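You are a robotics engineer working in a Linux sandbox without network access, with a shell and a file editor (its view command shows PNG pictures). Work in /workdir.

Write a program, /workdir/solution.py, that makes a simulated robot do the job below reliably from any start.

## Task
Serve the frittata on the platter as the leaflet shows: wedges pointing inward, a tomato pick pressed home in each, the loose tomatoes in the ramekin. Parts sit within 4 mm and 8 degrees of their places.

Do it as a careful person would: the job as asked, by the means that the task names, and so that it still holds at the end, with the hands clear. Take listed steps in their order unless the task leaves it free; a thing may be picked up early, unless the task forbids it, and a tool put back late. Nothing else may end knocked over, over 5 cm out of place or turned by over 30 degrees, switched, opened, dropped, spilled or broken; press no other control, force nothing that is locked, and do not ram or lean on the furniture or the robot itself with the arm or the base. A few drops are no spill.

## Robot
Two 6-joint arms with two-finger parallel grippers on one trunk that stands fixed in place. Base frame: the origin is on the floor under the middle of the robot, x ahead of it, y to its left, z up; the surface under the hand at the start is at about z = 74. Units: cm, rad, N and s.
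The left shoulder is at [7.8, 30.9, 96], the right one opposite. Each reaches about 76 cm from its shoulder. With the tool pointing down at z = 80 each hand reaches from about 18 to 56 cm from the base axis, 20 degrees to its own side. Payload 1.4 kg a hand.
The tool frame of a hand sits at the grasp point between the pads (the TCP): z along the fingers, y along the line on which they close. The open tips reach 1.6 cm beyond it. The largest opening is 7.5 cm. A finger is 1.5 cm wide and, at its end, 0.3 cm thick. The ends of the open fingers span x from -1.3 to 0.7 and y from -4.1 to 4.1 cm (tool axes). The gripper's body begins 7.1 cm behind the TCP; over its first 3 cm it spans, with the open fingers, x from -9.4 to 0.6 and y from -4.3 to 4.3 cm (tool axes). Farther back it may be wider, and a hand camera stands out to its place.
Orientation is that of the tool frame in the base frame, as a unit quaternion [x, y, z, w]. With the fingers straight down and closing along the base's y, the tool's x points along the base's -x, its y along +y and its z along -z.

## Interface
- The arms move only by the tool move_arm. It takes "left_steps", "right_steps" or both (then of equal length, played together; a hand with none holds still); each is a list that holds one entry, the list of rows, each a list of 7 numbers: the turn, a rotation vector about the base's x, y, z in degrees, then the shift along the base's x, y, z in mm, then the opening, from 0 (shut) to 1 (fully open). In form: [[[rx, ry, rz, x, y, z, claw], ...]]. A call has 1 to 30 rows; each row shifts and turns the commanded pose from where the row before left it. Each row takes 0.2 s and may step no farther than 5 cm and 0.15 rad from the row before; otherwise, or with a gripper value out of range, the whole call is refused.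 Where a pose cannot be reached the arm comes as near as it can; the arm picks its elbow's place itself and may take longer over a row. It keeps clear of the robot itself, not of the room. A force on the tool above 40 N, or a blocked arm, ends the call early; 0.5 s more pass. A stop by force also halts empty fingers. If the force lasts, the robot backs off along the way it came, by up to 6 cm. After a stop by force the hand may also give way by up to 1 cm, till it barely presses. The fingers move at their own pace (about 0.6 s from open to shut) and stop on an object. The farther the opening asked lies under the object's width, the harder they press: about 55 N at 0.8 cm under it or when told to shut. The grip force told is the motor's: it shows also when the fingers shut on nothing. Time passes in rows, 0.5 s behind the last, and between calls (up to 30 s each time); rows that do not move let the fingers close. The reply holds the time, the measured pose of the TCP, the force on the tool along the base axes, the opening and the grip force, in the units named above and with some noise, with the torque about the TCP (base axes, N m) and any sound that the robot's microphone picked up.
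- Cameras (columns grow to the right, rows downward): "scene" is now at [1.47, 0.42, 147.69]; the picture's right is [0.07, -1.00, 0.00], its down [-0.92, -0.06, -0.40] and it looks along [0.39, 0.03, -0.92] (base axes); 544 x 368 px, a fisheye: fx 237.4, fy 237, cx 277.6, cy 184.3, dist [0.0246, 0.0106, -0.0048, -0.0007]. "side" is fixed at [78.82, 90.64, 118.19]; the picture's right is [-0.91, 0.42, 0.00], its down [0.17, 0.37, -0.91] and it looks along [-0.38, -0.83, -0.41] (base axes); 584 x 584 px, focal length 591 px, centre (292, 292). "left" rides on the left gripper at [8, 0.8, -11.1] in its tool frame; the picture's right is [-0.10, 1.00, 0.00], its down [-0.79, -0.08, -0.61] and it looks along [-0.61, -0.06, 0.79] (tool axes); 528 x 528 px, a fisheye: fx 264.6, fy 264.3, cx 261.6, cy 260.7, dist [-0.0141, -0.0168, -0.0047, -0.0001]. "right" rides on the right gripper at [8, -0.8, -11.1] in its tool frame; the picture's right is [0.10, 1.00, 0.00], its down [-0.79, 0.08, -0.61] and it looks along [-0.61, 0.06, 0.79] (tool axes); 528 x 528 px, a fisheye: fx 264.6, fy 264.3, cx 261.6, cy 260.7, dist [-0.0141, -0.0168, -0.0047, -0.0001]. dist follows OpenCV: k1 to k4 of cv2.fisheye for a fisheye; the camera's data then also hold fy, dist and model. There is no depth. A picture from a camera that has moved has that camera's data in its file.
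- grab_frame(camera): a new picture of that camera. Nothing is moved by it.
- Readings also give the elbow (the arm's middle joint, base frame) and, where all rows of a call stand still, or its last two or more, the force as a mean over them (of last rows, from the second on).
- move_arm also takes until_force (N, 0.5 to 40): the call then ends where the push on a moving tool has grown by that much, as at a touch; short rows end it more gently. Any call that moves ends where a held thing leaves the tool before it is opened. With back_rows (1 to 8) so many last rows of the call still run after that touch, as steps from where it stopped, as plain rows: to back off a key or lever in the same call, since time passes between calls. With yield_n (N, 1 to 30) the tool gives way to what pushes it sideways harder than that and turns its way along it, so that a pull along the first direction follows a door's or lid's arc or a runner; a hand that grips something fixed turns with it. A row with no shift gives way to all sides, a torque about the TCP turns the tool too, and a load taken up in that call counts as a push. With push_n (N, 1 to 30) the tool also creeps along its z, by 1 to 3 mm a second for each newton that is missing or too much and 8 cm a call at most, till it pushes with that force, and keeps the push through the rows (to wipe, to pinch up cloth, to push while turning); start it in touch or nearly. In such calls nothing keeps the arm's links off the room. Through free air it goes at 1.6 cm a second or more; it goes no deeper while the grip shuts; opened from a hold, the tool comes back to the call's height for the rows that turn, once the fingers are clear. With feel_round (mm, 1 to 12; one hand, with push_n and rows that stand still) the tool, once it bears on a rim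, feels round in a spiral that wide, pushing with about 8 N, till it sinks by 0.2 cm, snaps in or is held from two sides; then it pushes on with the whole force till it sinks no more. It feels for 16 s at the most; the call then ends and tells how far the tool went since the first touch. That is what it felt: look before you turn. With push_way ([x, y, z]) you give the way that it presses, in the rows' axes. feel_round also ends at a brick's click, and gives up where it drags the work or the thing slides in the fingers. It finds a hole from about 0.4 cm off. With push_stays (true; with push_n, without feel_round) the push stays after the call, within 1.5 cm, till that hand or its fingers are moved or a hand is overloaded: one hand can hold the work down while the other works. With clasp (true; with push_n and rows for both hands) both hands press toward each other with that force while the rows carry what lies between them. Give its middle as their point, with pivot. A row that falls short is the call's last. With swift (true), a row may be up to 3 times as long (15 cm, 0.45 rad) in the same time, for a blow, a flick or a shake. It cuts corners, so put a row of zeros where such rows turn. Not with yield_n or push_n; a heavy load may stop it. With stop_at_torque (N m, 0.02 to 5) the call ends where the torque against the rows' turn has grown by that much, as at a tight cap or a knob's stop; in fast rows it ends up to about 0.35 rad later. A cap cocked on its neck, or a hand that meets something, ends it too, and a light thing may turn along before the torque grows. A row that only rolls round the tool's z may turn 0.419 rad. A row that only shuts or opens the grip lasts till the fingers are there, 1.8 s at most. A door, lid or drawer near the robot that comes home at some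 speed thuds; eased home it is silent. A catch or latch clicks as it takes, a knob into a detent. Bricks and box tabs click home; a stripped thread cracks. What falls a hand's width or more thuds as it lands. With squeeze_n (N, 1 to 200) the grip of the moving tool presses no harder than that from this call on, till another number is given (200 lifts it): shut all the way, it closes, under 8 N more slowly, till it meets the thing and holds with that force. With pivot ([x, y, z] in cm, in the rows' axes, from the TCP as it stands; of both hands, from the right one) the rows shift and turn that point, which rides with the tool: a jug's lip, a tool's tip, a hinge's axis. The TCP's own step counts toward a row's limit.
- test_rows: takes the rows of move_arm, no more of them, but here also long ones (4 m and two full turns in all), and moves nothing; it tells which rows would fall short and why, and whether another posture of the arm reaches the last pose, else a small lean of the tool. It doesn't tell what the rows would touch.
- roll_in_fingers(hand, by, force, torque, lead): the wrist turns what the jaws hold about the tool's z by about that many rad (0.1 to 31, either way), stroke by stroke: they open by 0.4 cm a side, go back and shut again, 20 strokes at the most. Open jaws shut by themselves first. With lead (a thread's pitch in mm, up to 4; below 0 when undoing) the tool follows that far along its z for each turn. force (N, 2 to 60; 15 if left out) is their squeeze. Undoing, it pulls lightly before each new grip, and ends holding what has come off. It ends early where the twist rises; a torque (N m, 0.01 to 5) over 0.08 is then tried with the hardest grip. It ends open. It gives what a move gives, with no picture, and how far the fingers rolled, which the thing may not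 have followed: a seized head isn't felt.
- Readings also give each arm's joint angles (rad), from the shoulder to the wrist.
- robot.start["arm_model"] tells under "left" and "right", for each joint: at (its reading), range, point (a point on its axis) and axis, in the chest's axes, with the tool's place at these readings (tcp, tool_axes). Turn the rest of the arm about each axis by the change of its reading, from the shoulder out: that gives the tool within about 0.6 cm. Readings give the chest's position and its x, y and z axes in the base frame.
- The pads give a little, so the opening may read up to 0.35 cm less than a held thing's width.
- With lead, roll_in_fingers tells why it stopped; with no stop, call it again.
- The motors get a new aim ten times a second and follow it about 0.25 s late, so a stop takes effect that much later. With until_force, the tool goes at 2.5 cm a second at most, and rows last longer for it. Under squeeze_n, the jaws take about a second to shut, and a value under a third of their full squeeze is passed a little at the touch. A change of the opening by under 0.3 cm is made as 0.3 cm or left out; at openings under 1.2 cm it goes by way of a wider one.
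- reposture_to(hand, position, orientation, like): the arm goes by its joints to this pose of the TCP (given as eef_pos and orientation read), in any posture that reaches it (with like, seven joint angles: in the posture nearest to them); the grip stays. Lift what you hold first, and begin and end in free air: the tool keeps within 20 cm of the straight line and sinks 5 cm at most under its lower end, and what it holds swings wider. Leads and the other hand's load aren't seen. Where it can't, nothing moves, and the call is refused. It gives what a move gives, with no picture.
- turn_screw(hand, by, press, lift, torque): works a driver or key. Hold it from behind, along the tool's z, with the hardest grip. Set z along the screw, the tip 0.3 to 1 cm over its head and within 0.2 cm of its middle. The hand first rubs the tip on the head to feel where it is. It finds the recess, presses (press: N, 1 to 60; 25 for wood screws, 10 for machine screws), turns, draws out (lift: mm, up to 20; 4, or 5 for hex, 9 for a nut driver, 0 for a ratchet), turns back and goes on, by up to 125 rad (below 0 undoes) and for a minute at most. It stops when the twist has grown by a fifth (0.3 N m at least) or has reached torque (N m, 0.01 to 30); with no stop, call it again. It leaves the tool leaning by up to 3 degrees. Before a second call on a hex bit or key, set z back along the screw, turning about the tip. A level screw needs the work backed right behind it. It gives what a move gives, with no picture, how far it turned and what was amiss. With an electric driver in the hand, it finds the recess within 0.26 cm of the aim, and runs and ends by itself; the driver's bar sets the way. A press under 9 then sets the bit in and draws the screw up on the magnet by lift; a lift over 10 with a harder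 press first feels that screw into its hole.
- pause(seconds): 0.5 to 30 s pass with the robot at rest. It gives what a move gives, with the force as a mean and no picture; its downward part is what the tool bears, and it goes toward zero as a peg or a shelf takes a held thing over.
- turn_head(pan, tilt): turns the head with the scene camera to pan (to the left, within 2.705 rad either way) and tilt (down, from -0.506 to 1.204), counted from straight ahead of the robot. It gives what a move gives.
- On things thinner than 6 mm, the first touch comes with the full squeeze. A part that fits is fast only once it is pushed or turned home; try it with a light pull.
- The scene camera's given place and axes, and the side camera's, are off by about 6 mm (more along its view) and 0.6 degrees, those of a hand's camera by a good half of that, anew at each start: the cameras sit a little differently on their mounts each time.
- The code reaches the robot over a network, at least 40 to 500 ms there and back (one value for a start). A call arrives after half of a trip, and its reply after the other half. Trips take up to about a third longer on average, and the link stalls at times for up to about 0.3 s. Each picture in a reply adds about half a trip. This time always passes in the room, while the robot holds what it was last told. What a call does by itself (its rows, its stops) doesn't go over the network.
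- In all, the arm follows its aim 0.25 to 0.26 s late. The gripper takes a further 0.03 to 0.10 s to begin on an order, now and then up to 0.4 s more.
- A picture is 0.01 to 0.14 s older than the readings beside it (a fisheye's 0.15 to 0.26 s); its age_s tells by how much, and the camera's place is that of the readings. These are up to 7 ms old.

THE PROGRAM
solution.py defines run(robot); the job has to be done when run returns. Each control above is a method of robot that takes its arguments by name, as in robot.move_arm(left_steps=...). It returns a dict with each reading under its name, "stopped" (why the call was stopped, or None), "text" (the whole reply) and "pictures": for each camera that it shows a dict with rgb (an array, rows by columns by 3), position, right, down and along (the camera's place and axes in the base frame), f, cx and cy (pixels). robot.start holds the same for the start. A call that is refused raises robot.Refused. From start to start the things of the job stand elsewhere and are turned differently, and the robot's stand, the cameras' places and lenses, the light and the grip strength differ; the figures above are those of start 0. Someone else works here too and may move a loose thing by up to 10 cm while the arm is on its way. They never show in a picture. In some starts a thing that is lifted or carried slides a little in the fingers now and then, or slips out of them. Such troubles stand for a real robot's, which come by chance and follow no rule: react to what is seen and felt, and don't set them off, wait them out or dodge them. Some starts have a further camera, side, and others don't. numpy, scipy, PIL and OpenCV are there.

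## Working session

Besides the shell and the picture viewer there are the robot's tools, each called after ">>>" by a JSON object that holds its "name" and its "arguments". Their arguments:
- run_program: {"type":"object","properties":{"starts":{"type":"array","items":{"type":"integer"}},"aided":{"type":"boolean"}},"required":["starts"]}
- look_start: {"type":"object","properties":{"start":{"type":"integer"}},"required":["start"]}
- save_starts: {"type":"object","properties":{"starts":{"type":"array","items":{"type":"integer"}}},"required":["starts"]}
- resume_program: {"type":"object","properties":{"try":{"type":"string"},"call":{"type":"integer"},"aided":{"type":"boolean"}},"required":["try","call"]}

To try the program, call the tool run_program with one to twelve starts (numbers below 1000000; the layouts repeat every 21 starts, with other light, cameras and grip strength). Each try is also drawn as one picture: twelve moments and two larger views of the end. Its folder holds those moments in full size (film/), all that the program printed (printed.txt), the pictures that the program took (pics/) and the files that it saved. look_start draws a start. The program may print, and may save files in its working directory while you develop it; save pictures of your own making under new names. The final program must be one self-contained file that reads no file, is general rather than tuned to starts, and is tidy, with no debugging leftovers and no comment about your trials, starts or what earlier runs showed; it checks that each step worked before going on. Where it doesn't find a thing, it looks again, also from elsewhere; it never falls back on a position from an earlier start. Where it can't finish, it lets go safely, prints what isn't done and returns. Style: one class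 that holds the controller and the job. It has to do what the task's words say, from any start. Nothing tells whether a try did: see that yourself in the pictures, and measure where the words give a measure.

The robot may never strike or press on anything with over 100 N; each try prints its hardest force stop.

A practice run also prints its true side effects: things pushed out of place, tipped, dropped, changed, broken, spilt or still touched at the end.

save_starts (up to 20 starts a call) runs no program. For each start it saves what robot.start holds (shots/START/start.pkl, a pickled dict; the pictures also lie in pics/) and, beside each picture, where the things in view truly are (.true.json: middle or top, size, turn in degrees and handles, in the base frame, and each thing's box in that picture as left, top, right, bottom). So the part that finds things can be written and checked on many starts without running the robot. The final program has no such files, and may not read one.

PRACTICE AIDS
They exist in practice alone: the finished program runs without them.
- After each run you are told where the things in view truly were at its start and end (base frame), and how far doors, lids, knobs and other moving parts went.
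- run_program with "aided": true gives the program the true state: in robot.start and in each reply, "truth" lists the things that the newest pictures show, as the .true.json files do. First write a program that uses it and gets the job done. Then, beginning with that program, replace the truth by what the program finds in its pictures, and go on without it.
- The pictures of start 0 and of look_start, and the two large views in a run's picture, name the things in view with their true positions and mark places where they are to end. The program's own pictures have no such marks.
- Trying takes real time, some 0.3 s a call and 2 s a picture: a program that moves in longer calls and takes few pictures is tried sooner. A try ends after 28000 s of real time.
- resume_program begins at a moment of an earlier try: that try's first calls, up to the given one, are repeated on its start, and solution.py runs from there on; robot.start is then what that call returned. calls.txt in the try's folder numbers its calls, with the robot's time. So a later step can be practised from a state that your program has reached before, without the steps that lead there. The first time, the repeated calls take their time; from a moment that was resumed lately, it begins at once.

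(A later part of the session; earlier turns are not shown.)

```bash
cd /workdir; cat src/b_views.py
```

```text
# ---------------------------------------------------------------- pictures

# A pixel is described by how yellow, how red and how bright it is; a tint is a direction in that space.
TINTS = {"red": (0, 1, 0), "egg": (1, -1.5, 0), "green": (0.4, -1, 0), "blue": (-1, 0, -0.2), "white": (-1, 0, 0),
         "brown": (0, 4, -0.1)}
# By how much a tint must exceed the table's to count at all, and to count in full.
RAMPS = {"red": (0.3, 0.6), "egg": (0.08, 0.25), "green": (0.04, 0.14), "blue": (0.5, 0.65), "white": (0.06, 0.18),
         "brown": (0.05, 0.3)}
LENS_CIRCLE = 272
JOINT_SLACK = 0.0025
EDGE_DOUBT = 0.8


def camera_pose(picture):
    axes = np.array([picture[key] for key in ("right", "down", "along")]).T
    return pose(Rotation.from_matrix(axes).as_matrix(), picture["position"])


def make_view(picture, arm, other):
    """A picture of a hand's camera, with its colours, its place and how far the robot lets it see."""
    red, green, blue = cv2.split(np.log(cv2.GaussianBlur(picture["rgb"].astype(np.float32), (0, 0), 0.7) + 4))
    view = Record(arm=arm, rgb=picture["rgb"], colour=cv2.merge([(red + green) / 2 - blue, red - green, (red + green + blue) / 3]),
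                  focal=np.array([picture["f"], picture["fy"]]), centre=np.array([picture["cx"], picture["cy"]]),
                  dist=picture["dist"], reading=read_angles(arm, camera_pose(picture) @ inverse(arm.seat)),
                  way=arm.way, slack=np.zeros(6))
    view.loads = joint_loads(arm, view.reading)
    view.tool, view.eye = mounted(view, arm.flaws)
    height, width = view.rgb.shape[:2]
    pixels = np.stack(np.meshgrid(np.arange(1, width, 2.0), np.arange(1, height, 2.0)), -1)
    rays = rays_of(view, pixels.reshape(-1, 2))
    depth = np.where(norm(pixels - view.centre).ravel() < LENS_CIRCLE, np.inf, 0)
    for part, frame in hand_parts(view.tool, arm.gap) + hand_parts(true_pose(other), other.gap):
        depth = np.minimum(depth, entry(part, frame, pos(view.eye), rays, 0.2))
    mount = apply(true_pose(other), [[2, 0, -12], [8, 0, -12]]), (3, 3)
    for spheres in (link_spheres(arm, view.reading), link_spheres(other, true_angles(other)), mount):
        for centre, radius in zip(*spheres):
            depth = np.minimum(depth, ball_entry(centre - pos(view.eye), radius + 0.5, rays))
    view.depth = np.pad(depth.reshape(pixels.shape[:2])[2:-2, 2:-2], 2).astype(np.float32)
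    return view


def mounted(view, flaws):
    """The poses of the tool and of the camera, had the arm these flaws."""
    tool = tool_pose(view.arm, view.reading + joint_flaws(flaws, view.loads, view.way) + view.slack)
    tool = shifted(tool, flaws[24:] - view.arm.flaws[24:])
    return tool, tool @ view.arm.seat @ pose(turn(flaws[18:21]), flaws[21:24])


def remount(views):
    """Forgets what a fit has told of the hands' own places in these views."""
    for view in views:
        view.slack = np.zeros(6)
        view.tool, view.eye = mounted(view, view.arm.flaws)


def lens(view, angle):
    return 1 + np.polyval([*view.dist[::-1], 0], angle ** 2)


def project(view, points):
    local = (points - pos(view.eye)) @ rot(view.eye)
    aside = norm(local[..., :2]) + 1e-9
    angle = np.arctan2(aside, local[..., 2])
    return local[..., :2] * (angle * lens(view, np.minimum(angle, 1.2)) / aside)[..., None] * view.focal + view.centre


def rays_of(view, pixels):
    flat = (pixels - view.centre) / view.focal
    angle = bent = norm(flat)
    for _ in range(4):
        angle = bent / lens(view, np.minimum(angle, 1.2))
    return np.c_[unit(flat) * np.sin(angle)[:, None], np.cos(angle)] @ rot(view.eye).T


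def sample(image, pixels, mode=cv2.INTER_LINEAR):
    """The image's values at any array of pixels."""
    count = pixels.size // 2
    rows = np.resize((pixels - 0.5).astype(np.float32), (count // 512 + 1, 512, 2))
    values = cv2.remap(image, rows, None, mode, borderMode=cv2.BORDER_REPLICATE)
    return values.reshape(-1, *image.shape[2:])[:count].reshape(pixels.shape[:-1] + image.shape[2:]).astype(np.float32)


def ball_entry(centre, radius, rays):
    along = rays @ centre
    inside = radius ** 2 - centre @ centre + along ** 2
    return np.where((inside > 0) & (along > 0), along - np.sqrt(np.abs(inside)), np.inf)


def entry(part, frame, eye, rays, pad=0.0):
    """How far rays from the eye go until they enter the part."""
    eye, rays = apply(inverse(frame), eye), rays @ rot(frame)
    if part.radius:
        return ball_entry(part.middle - eye, part.radius + pad, rays)
    out = np.full(len(rays), np.inf)
    aside = part.middle - eye
    near = norm(np.cross(rays, aside)) < part.size + pad + 0.5
    slope = rays[near] @ part.planes[:, :3].T + 1e-9
    cut = -(part.planes[:, :3] @ eye + part.planes[:, 3] - pad) / slope
    first, last = np.where(slope < 0, cut, 0).max(1, initial=0), np.where(slope > 0, cut, np.inf).min(1, initial=np.inf)
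    through_opening = part.hollow & (np.abs(eye[2] + first * rays[near, 2] - part.points[:, 2].max() - pad) < 0.01)
    out[near] = np.where(first < last, np.where(through_opening, last, first), np.inf)
    return out


def in_sight(view, points, blockers=(), pad=0.03):
    """The pixels of points, and which of the points neither the robot nor a blocking part hides."""
    pixels, away = project(view, points), points - pos(view.eye)
    seen = sample(view.depth, pixels / 2, cv2.INTER_NEAREST) > norm(away)
    for part, frame in blockers:
        if seen.any():
            seen[seen] = entry(part, frame, pos(view.eye), unit(away[seen]), pad) > norm(away[seen])
    return pixels, seen


def outline(part, eye):
    """Points on the part's silhouette as seen from the eye, with their tangents."""
    count = int(np.clip(14 * part.size + 20, 36, 130))
    ahead = unit(part.middle - eye)
    right = unit(np.cross(ahead, [0.3, 0.5, 0.8]))
    down = np.cross(ahead, right)
    if part.radius:
        sine, circle = min(part.radius / norm(part.middle - eye), 1), ring(1, 0, count)[:, :2]
        return (part.middle + part.radius * (np.sqrt(1 - sine ** 2) * circle @ [right, down] - sine * ahead),
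                circle @ [down, -right])
    away = part.points - eye
    flat = away @ np.c_[right, down] / np.maximum(away @ ahead, 0.01)[:, None]
    hull = part.points[cv2.convexHull(flat.astype(np.float32), returnPoints=False)[:, 0]]
    sides = np.roll(hull, -1, 0) - hull
    ends = np.r_[0, np.cumsum(norm(unit(hull + sides - eye) - unit(hull - eye)))]
    spots = (np.arange(count) + 0.5) / count * ends[-1]
    k = np.searchsorted(ends, spots) - 1
    return hull[k] + sides[k] * ((spots - ends[k]) / np.diff(ends)[k])[:, None], unit(sides[k])


def peaks(responses, steps):
    """Where each row has its maximum, between samples, and how high that is."""
    i, rows = np.clip(responses.argmax(1), 1, len(steps) - 2), np.arange(len(responses))
    before, top, after = responses[rows, i - 1], responses[rows, i], responses[rows, i + 1]
    return steps[i] + np.clip((before - after) / np.minimum(2 * (before - 2 * top + after), -1e-9), -1, 1) * (steps[1] - steps[0]), top


def shade(view, tint, pixels):
    """How strongly pixels show a tint, with no heed to shades that lie far beyond its range."""
    low, high = RAMPS[tint]
    return np.clip((sample(view.colour, pixels) - view.arm.table) @ TINTS[tint], 2 * low - high, 2 * high - low)


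def find_edges(view, tint, pixels, normals, width):
    """Along each normal: the offset at which the tint ends, and how sharply it does."""
    steps = np.arange(-2.5 * width - 2, 2.5 * width + 2.01, 0.5)
    lines = pixels[:, None] + steps[:, None] * normals[:, None]
    lines = lines + np.array([-1, 0, 1])[:, None, None, None] * (normals[:, None, ::-1] * [1, -1])
    shades, rgb = shade(view, tint, lines).mean(0), sample(view.rgb, lines).mean(0)
    drop = np.pad(shades[:, :-6] - shades[:, 6:], ((0, 0), (3, 3)))
    rough, strength = peaks(drop * np.exp(-0.5 * (steps / (1.5 * width)) ** 2), steps)
    change = np.pad(norm(rgb[:, :-4] - rgb[:, 4:]), ((0, 0), (2, 2)))
    return peaks(change * np.exp(-0.5 * ((steps - rough[:, None]) / 1.5) ** 2), steps)[0], strength


def best_shift(view, pieces, reach):
    """The shift in the picture, within reach, that lays the pieces of an outline best on the edges of their tints."""
    shifts = np.stack(grid(*[np.arange(-reach, reach + 1, 2.0)] * 2), -1)
    drop = np.hstack([shade(view, tint, pixels + shifts[:, None] - 3 * normals) - shade(view, tint, pixels + shifts[:, None] + 3 * normals)
                      for _, pixels, normals, tint in pieces])
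    return shifts[np.argmax(np.clip(drop, -0.3, 0.3).mean(1) - 0.03 * (norm(shifts) / reach) ** 2)]


def trace(view, thing, width, others=(), reach=0):
    """The visible outline of a thing: its own points, where the picture shows them, the normals, the contrast."""
    eye, own = apply(inverse(thing.pose), pos(view.eye)), [part for part in thing.parts if part.tint]
    pieces = []
    for part in own:
        points, tangents = outline(part, eye)
        spot = unit(apply(thing.pose, part.middle) - pos(view.eye))
        blockers = [(other, thing.pose) for other in own if other is not part]
        for other, frame in others:
            away = apply(frame, other.middle) - pos(view.eye)
            if norm(np.cross(away, spot)) < other.size + part.size * norm(away) / norm(part.middle - eye) + 0.5:
                blockers.append((other, frame))
        pixels, seen = in_sight(view, apply(thing.pose, points), blockers, 0.025 * width)
        normals = unit(project(view, apply(thing.pose, points + 0.02 * tangents)) - pixels)[:, ::-1] * [1, -1]
        normals *= np.sign((normals * (pixels - project(view, apply(thing.pose, part.middle)))).sum(1))[:, None]
        if seen.any():
            pieces.append((points[seen], pixels[seen], normals[seen], part.tint))
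    if sum(len(piece[0]) for piece in pieces) < 10:
        return None
    points, pixels, normals = (np.concatenate([piece[i] for piece in pieces]) for i in range(3))
    shift = best_shift(view, pieces, reach) if reach else 0
    offsets, strength = np.hstack([find_edges(view, tint, at + shift, out, width) for _, at, out, tint in pieces])
    return Record(view=view, thing=thing, points=points, pixels=pixels + shift + offsets[:, None] * normals,
                  normals=normals, strength=strength)


def misses(sighting):
    """By how many pixels the outline misses the edges, and how that changes as its points move."""
    points = apply(sighting.thing.pose, sighting.points)
    errors = ((project(sighting.view, points + np.vstack([[0, 0, 0], 1e-3 * np.eye(3)])[:, None]) - sighting.pixels) * sighting.normals).sum(-1)
    return errors[0], points, (errors[1:] - errors[0]).T * 1e3


def on_edge(sighting):
    errors, _, slopes = misses(sighting)
    return (np.abs(errors) < 0.9 + 0.04 * norm(slopes)) & (sighting.strength > 0.08)


def adjust(views, things, widths, others=(), reach=0, arms=()):
    """Fits the poses of things to their outlines in the views; given arms, it fits their flaws as well.

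    Each thing is held to thing.anchor with thing.hold, a weight matrix on its twist. It gets thing.due,
    the number of its outline's points in sight, thing.shown, those that lie on an edge, their share, thing.match,
    and thing.sides, the number of views that bear it out.
    """
    spans = [slice(6 * i, 6 * i + 6) for i in range(len(things))]
    first = 6 * len(things)
    flaw_spans = {arm.name: np.arange(27) + first + 27 * i for i, arm in enumerate(arms)}
    slack_spans = [np.arange(6) + first + 27 * len(arms) + 6 * i for i in range(len(views) if arms else 0)]
    size = first + 27 * len(arms) + 6 * len(slack_spans)
    for width in widths:
        sightings = [(i, j, trace(view, thing, width, parts_of([t for t in [*things, *others] if t is not thing]), reach))
                     for i, view in enumerate(views) for j, thing in enumerate(things)]
        sightings = [entry for entry in sightings if entry[2]]
        for loose in (8, 3, 1.5, 1, 1) if reach else (2, 1, 1):
            normal, pull = 1e-6 * np.eye(size), np.zeros(size)
            for thing, span in zip(things, spans):
                normal[span, span] += thing.hold
                pull[span] -= thing.hold @ twist_to(thing.anchor, thing.pose)
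            for arm in arms:
                span = flaw_spans[arm.name]
                normal[np.ix_(span, span)] += arm.flaw_hold
                pull[span] -= arm.flaw_hold @ (arm.flaws - arm.flaw_mean)
            levers = []
            for view, span in zip(views, slack_spans):
                normal[span, span] += JOINT_SLACK ** -2
                pull[span] -= view.slack / JOINT_SLACK ** 2
                lever = np.array([twist_to(view.eye, mounted(view, view.arm.flaws + step)[1]) for step in 1e-5 * np.eye(27)]).T * 1e5
                levers.append(np.hstack([lever, lever[:, :6]]))
            for i, j, sighting in sightings:
                errors, points, slopes = misses(sighting)
                terms, index = np.hstack([np.cross(points - pos(things[j].pose), slopes), slopes]), np.r_[spans[j]]
                if arms:
                    terms = np.hstack([terms, -np.hstack([np.cross(points - pos(views[i].eye), slopes), slopes]) @ levers[i]])
                    index = np.r_[index, flaw_spans[views[i].arm.name], slack_spans[i]]
                weights = np.clip(sighting.strength / 0.15, 0, 1) / (1 + (errors / (0.6 * width * loose)) ** 2) / width ** 2
                # A whole outline may be found a little too wide or too narrow, which tells nothing of its distance.
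                weights = np.diag(weights) - np.outer(weights, weights) / (weights.sum() + EDGE_DOUBT ** -2)
                normal[np.ix_(index, index)] += terms.T @ weights @ terms
                pull[index] -= terms.T @ weights @ errors
            step = np.linalg.solve(normal, pull)
            for thing, span in zip(things, spans):
                thing.pose = nudged(thing.pose, step[span])
            for arm in arms:
                arm.flaws = arm.flaws + step[flaw_spans[arm.name]]
            for view, span in zip(views, slack_spans):
                view.slack = view.slack + step[span]
                view.tool, view.eye = mounted(view, view.arm.flaws)
        reach = 0
    for thing in things:
        hits = [on_edge(sighting) for _, _, sighting in sightings if sighting.thing is thing]
        thing.shown, thing.due = sum(hit.sum() for hit in hits), sum(len(hit) for hit in hits)
        thing.match, thing.sides = thing.shown / max(thing.due, 1), sum(hit.sum() > 9 and hit.mean() > 0.5 for hit in hits)
    return sightings
```

```bash
cd /workdir; cat src/b_wfind.py
```

```text
# ---------------------------------------------------------------- finding things

CELL = 0.4
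TURN_TIE = 0.02
MAP = np.stack(np.meshgrid(np.arange(20, 90, CELL), np.arange(-64, 74, CELL), [TABLE], indexing="ij"), -1)[:, :, 0]
EVERYWHERE = np.ones(MAP.shape[:2], bool)
COUNTS = {"platter": 1, "board": 1, "holder": 1, "tray": 1, "ramekin": 1, "tomato": 4, "wedge": 6, "pick": 6}
FIXTURES = ("platter", "board", "holder", "tray")
# The heights above the table at which the origin of a thing lies when it rests flat.
RESTS = {"ramekin": (0, FLOOR), "tomato": (1.19, 1.19 + FLOOR, 1.59 + FLOOR), "pick": (1.19,), "wedge": (1.3, 1.3 + FLOOR, 2.5)}
LEAST_MATCH = {"wedge": 0.72, "tomato": 0.7, "ramekin": 0.6}
ON_ITS_SIDE = about(0, np.pi / 2) @ about(2, deg(15.6))
YAWS = about(2, deg(np.arange(0, 360, 10)))
# How a kind is searched for: the levels at which the views are merged, the heights of its origin, its rotations.
SEARCHES = {
    "platter": ((1.0,), (0,), YAWS[:1]), "ramekin": ((1.0, 2.6), (0,), YAWS[:1]), "board": ((1.1,), (0,), YAWS[:18]),
    "holder": ((2.3,), (0,), YAWS[:18]), "tray": ((0.5,), (0,), YAWS[:18]),
    "tomato": (np.arange(1.2, 6, 0.8), np.arange(1.2, 6, 0.8), YAWS[:1]),
    "wedge": ((0.7, 1.9, 3.1, 4.3), (1.3, 2.5), np.concatenate([YAWS, YAWS @ ON_ITS_SIDE])),
}


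def tie(thing, tilt, yaw, aside, height, anchor=None):
    """Says how well the pose of a thing is known."""
    thing.anchor = thing.pose if anchor is None else anchor
    thing.hold = np.diag(np.array([tilt, tilt, yaw, aside, aside, height]) ** -2.0)
    return thing


def make_thing(kind, frame):
    thing = Record(kind=kind, parts=SHAPES[kind], pose=frame, match=0.0, shown=0, due=0, sides=0, tries=0,
                   home=False, inspected=False, hole_seen=False)
    return tie(thing, *{"wedge": (0.2, 0.3, 2, 0.8), "pick": (0.3, 0.3, 2, 0.8), "tomato": (0.01, 0.01, 2, 0.8),
                        "ramekin": (0.03, 0.01, 2, 0.4)}.get(kind, (0.002, 0.2, 3, 0.02)))


def let_rest(thing, height=0.8):
    """Ties a thing to the surface under it if it seems to lie flat on it, and else loosely to its height."""
    rests = TABLE + np.array(RESTS.get(thing.kind, [0]))
    rest = rests[np.argmin(np.abs(rests - thing.pose[2, 3]))]
    rolls = thing.kind in ("tomato", "pick")
    if thing.kind == "pick":
        # Its knob lies on the table at the lowest.
        axis, slope = thing.pose[:3, 2], -0.26 - 0.3 * max(thing.pose[2, 3] - rests[0], 0)
        if axis[2] < slope:
            thing.pose = pose(turn_between(axis, polar(heading(axis)) + slope * UP) @ rot(thing.pose), pos(thing.pose))
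    tilt, yaw = {"tomato": (0.001, 0.001), "ramekin": (0.05, 0.001), "platter": (0.05, 0.001)}.get(thing.kind, (0.3, 0.3))
    near = abs(rest - max(thing.pose[2, 3], rests[0])) < (0.4 if thing.kind == "ramekin" else 0.22)
    if near and (rolls or thing.pose[2, 2] > np.cos(deg(4))):
        level = rot(thing.pose) if rolls else about(2, heading(thing.pose[:3, 0]))
        return tie(thing, tilt if rolls else 0.003, yaw, 2, 0.03, pose(level, [*thing.pose[:2, 3], rest]))
    return tie(thing, tilt, yaw, 2, height)


def fall(thing):
    """How far a thing falls when it is let go."""
    rests = TABLE + np.array(RESTS[thing.kind])
    return 0 if on_its_side(thing) else thing.pose[2, 3] - rests[rests < thing.pose[2, 3] + 0.3].max(initial=rests[0])


def table_colour(views):
    """The colour of the table in one camera; most of the near half of the map is bare."""
    colours = []
    for view in views:
        pixels, seen = in_sight(view, MAP[5:105:3, 50:290:3])
        colours.append(sample(view.colour, pixels[seen]))
    return np.median(np.concatenate(colours), 0)


def shares(views, points, tint, blockers=()):
    """The share of the views that show a tint at each point; near and steep views count most."""
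    total, weights = 0, 1e-4
    for view in views:
        pixels, seen = in_sight(view, points, blockers)
        away, colour = points - pos(view.eye), sample(view.colour, pixels) - view.arm.table
        weight = seen * (np.abs(away[..., 2]) + 2) / norm(away) ** 2
        total, weights = total + weight * np.interp(colour @ TINTS[tint], RAMPS[tint], (0, 1)), weights + weight
    return total / weights


def likely_poses(layers, kind, rotations, heights):
    """Poses at which a shape fills a volume of shares, with little around it: clusters of rivals, best first."""
    part = SHAPES[kind][0]
    steps = CELL * np.arange(-int(part.size / CELL) - 4, int(part.size / CELL) + 5)
    patch = np.stack(np.meshgrid(steps, steps, [0], indexing="ij"), -1)[:, :, 0]
    frames, scores = [], []
    for rotation, height in itertools.product(rotations, heights):
        local = np.array([patch + (level - height) * UP for level in layers]) @ rotation
        depth = (local @ part.planes[:, :3].T + part.planes[:, 3]).max(-1)
        inside, around = (depth < 0) & (depth > -3), (depth > 0.2) & (depth < 1.3)
        around &= (np.array(list(layers)) > height + (part.points @ rotation[2]).min())[:, None, None]
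        if inside.any():
            kernels = inside / inside.sum() - 0.8 * around / around.sum()
            scores.append(sum(cv2.filter2D(share, -1, kernel, borderType=cv2.BORDER_CONSTANT) for share, kernel in zip(layers.values(), kernels)))
            frames.append(pose(rotation, height * UP))
    scores, frames = np.array(scores), np.array(frames)
    best = scores.max(0)
    tops = np.argwhere((best == ndimage.maximum_filter(best, 7)) & (best > 0.1))
    clusters = []
    for i, j in sorted(tops, key=lambda top: -best[tuple(top)]):
        window = np.s_[max(i - 5, 0):i + 6, max(j - 5, 0):j + 6]
        local = scores[:, window[0], window[1]].reshape(len(frames), -1)
        rivals = []
        for k in np.argsort(-local.max(1)):
            frame = shifted(frames[k], MAP[window].reshape(-1, 3)[local[k].argmax()])
            if local[k].max() < 0.75 * best[i, j] or len(rivals) == 4:
                break
            if all(norm(twist_to(frame, rival) * [2, 2, 2, 0.6, 0.6, 1]) > 1 for rival in rivals):
                rivals.append(frame)
        clusters.append(rivals)
    return clusters


def pick_through(views, centre, blockers=()):
    """The pose of a pick with its tomato here that best explains the green around it, and how green that is."""
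    yaw, rise = grid(deg(np.arange(0, 360, 10)), deg([-90, -65, -40, -15, 10, 35, 60, 90]))
    frames = pose(about(2, yaw) @ about(1, np.pi / 2 - rise), centre)
    slices = apply(frames, np.vstack([ring(1.1, -1.55, 12), ring(0.5, -1.8, 4)]))
    green = shares(views, slices, "green", [*blockers, (SHAPES["tomato"][0], frames[0])]).mean(-1)
    return frames[green.argmax()], green.max()


def fitted(views, kind, frames, others):
    """The thing that fits the views best, from these first guesses at its pose."""
    rivals = []
    for frame in frames:
        rivals.append(make_thing(kind, frame))
        if kind in FIXTURES:
            adjust(views, rivals[-1:], (6, 4), others, reach=24)
        adjust(views, rivals[-1:], (4, 2, 1.2), others, reach=6)
        if rivals[-1].match > 0.8:
            break
    return max(rivals, key=lambda thing: thing.match * thing.shown ** 0.25)


def candidates(views, kind, known=(), area=EVERYWHERE):
    """Clusters of poses in an area of the map at which the views suggest a further thing of this kind."""
    (levels, heights, rotations), tint = SEARCHES[kind], SHAPES[kind][0].tint
    alike = [(part, frame) for part, frame in parts_of(known) if part.tint == tint]
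    layers = {level: np.zeros(area.shape, np.float32) for level in levels}
    for level, layer in layers.items():
        layer[area] = shares(views, MAP[area] + level * UP, tint, alike)
    return likely_poses(layers, kind, rotations, heights)


def find_things(views, known, area=EVERYWHERE):
    """The things in the views that are not among the known ones."""
    things = list(known)
    for kinds in (("ramekin",), ("wedge",), ("board",), ("holder",), ("tray",), ("tomato", "pick")):
        clusters = candidates(views, kinds[0], things, area) if any(missing(things, kind) for kind in kinds) else []
        for rivals in clusters[:40]:
            if any(missing(things, kind) for kind in kinds) and not taken(things, kinds[0], rivals[0]):
                thing = fitted(views, kinds[0], rivals, things)
                if "pick" in kinds:
                    frame, green = pick_through(views, pos(thing.pose), parts_of(things))
                    thing = fitted(views, "pick", [frame], things) if green > 0.35 else thing
                if missing(things, thing.kind) and plausible(views, thing, things):
                    thing.pose = let_rest(thing).anchor
                    things.append(thing)
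    return things[len(known):]


def missing(things, kind):
    return COUNTS[kind] - sum(thing.kind == kind or (kind == "pick" and pierced(thing)) for thing in things)


def taken(things, kind, frame):
    """Whether a thing of this kind would lie in one of the things."""
    middle = apply(frame, [SHAPES[kind][0].middle])
    size, round_thing = SHAPES[kind][0].size, kind in ("tomato", "pick")
    return any(distance_to(thing, middle)[0] < (0.9 if round_thing else 0.2)
               or (thing.kind == kind and norm(pos(thing.pose) - pos(frame)) < 0.6 * size)
               for thing in things if round_thing or thing.kind not in ("tomato", "pick"))


def plausible(views, thing, others):
    """Whether a fitted thing lies on the edges, is filled with its tint and has a place of its own."""
    part = thing.parts[0]
    inner = apply(thing.pose, part.middle + 0.75 * (part.points - part.middle))
    filled = shares(views, inner, part.tint, parts_of(others)).mean() if thing.kind in ("wedge", "tomato") else 1
    return (thing.match > LEAST_MATCH.get(thing.kind, 0.5) and thing.sides > 1 and filled > 0.55
            and -0.5 < apply(thing.pose, part.points)[:, 2].min() - TABLE < 4 and not taken(others, thing.kind, thing.pose))


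def align_ribs(views, platter, others):
    """Turns the model of the platter onto its ribs, which show as light strips between dark lines. Faint ones tell only of a large turn."""
    turns = deg(np.arange(-31, 31.1, 0.5))
    rib, radius = grid(np.arange(6) * SECTOR, np.arange(6.0, 13.5))
    tops, aside = radius[:, None] * polar(turns[:, None] + rib) + 1.2 * UP, 0.4 * polar(turns[:, None] + rib + np.pi / 2)
    contrast = 0
    for view in views:
        pixels, seen = in_sight(view, apply(platter.pose, np.array([tops, tops + aside, tops - aside])), parts_of(others))
        middle, left, right = sample(view.colour, pixels)[..., 2]
        contrast += (np.clip(2 * np.minimum(middle - left, middle - right), -0.1, 0.4) * seen.all(0)).sum(1)
    (found,), (strength,) = peaks(contrast[None], turns)
    if strength > 3 or (strength > 1 and abs(found) > deg(4.5)):
        platter.pose = platter.pose @ pose(about(2, found), np.zeros(3))


def hole_depth(views, frame, others):
    """How much darker than its surroundings the spot of the hole is on a wedge in this pose; 0 if no view shows it."""
    spots = HOLE + np.vstack([[0, 0, 0], ring(0.13, 0, 6)])[:, None] + np.vstack([[0, 0, 0], ring(0.55, 0, 8)])
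    total, weights = 0, 0.02
    for view in views:
        pixels, seen = in_sight(view, apply(frame, spots), parts_of(others))
        light, away = sample(view.colour, pixels)[..., 2], pos(view.eye) - apply(frame, HOLE)
        weight = seen.all() * max(unit(away) @ frame[:3, 2] - 0.25, 0) * (20 / norm(away)) ** 2
        total, weights = total + weight * (np.percentile(light[:, 1:], 25, axis=1) - light[:, 0]).max(), weights + weight
    return total / weights


def among(thing, things):
    return any(thing is other for other in things)


def but(things, *left_out):
    return [thing for thing in things if not among(thing, left_out)]


def hold_still(thing, loose, leeway=0.1):
    """Ties a thing to its pose, so that a single view moves it across the line of sight but not along it."""
    if loose:
        return let_rest(thing, min(4 * leeway, 0.8))
    if thing.kind in FIXTURES:
        return tie(thing, 0.001, 0.001, leeway, 0.01, let_rest(thing).anchor)
    return tie(thing, 0.2 * leeway, 0.2 * leeway, leeway, 0.05)


def pin_depth(thing, view):
    """Ties the turn of what is between a hand's pads and its distance from the camera; one picture may tell too little of them."""
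    pad = apply(view.tool, PAD)
    sight = unit(pad - pos(view.eye))
    lever = np.r_[np.cross(pad - pos(thing.pose), sight), sight]
    thing.hold = thing.hold + np.outer(lever, lever) / 0.03 ** 2 + np.diag([1, 1, 1, 0, 0, 0]) / TURN_TIE ** 2
    return thing


def find_platter(views, things, arms):
    """Fits the platter and the arms' flaws to the views, where it was or else where they suggest; tells whether it is there."""
    known = [thing for thing in things if thing.kind == "platter"]
    for platter in known or [make_thing("platter", rivals[0]) for rivals in candidates(views, "platter")[:6]]:
        adjust(views, [platter], (6, 4, 2.5, 1.5), but(things, platter), reach=30, arms=arms)
        if known or (platter.match > 0.45 and platter.sides > 3):
            things[:] = [platter, *but(things, platter)]
            return True
        for arm in arms:
            arm.flaws = arm.flaw_mean
        remount(views)
    return False


def make_out(views, things, arms):
    """Adds what the views show to the things; the better the things are known, the better the arms' flaws are."""
    for _ in range(4 if find_platter(views, things, arms) else 0):
        new = find_things(views, things)
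        things += new
        rough = [thing for thing in things if thing.kind in FIXTURES[1:]]
        for widths in (2, 1.2, 1), (1,):
            adjust(views, [let_rest(thing) for thing in but(things, *rough)], widths, rough, arms=arms)
        adjust(views, rough, (3, 2, 1.2), but(things, *rough), reach=6)
        if not new or not any(missing(things, kind) for kind in COUNTS):
            break


def vanished(thing, things):
    """Whether the last fit of a known thing had it in sight and did not find it, or found one of the others."""
    if thing.kind not in FIXTURES and taken(but(things, thing), thing.kind, thing.pose):
        return True
    return thing.due > 16 and thing.match < 0.6 * LEAST_MATCH.get(thing.kind, 0.6)


def clearly_seen(thing):
    return thing.shown > 14 and thing.match > 0.8 * LEAST_MATCH.get(thing.kind, 0.6)


def still_there(views, things):
    """Those of the things that the views show where they were."""
    for thing in things:
        adjust(views, [hold_still(thing, not thing.home)], (3, 1.5), but(things, thing), reach=6)
    return [thing for thing in things if not vanished(thing, things)]
```

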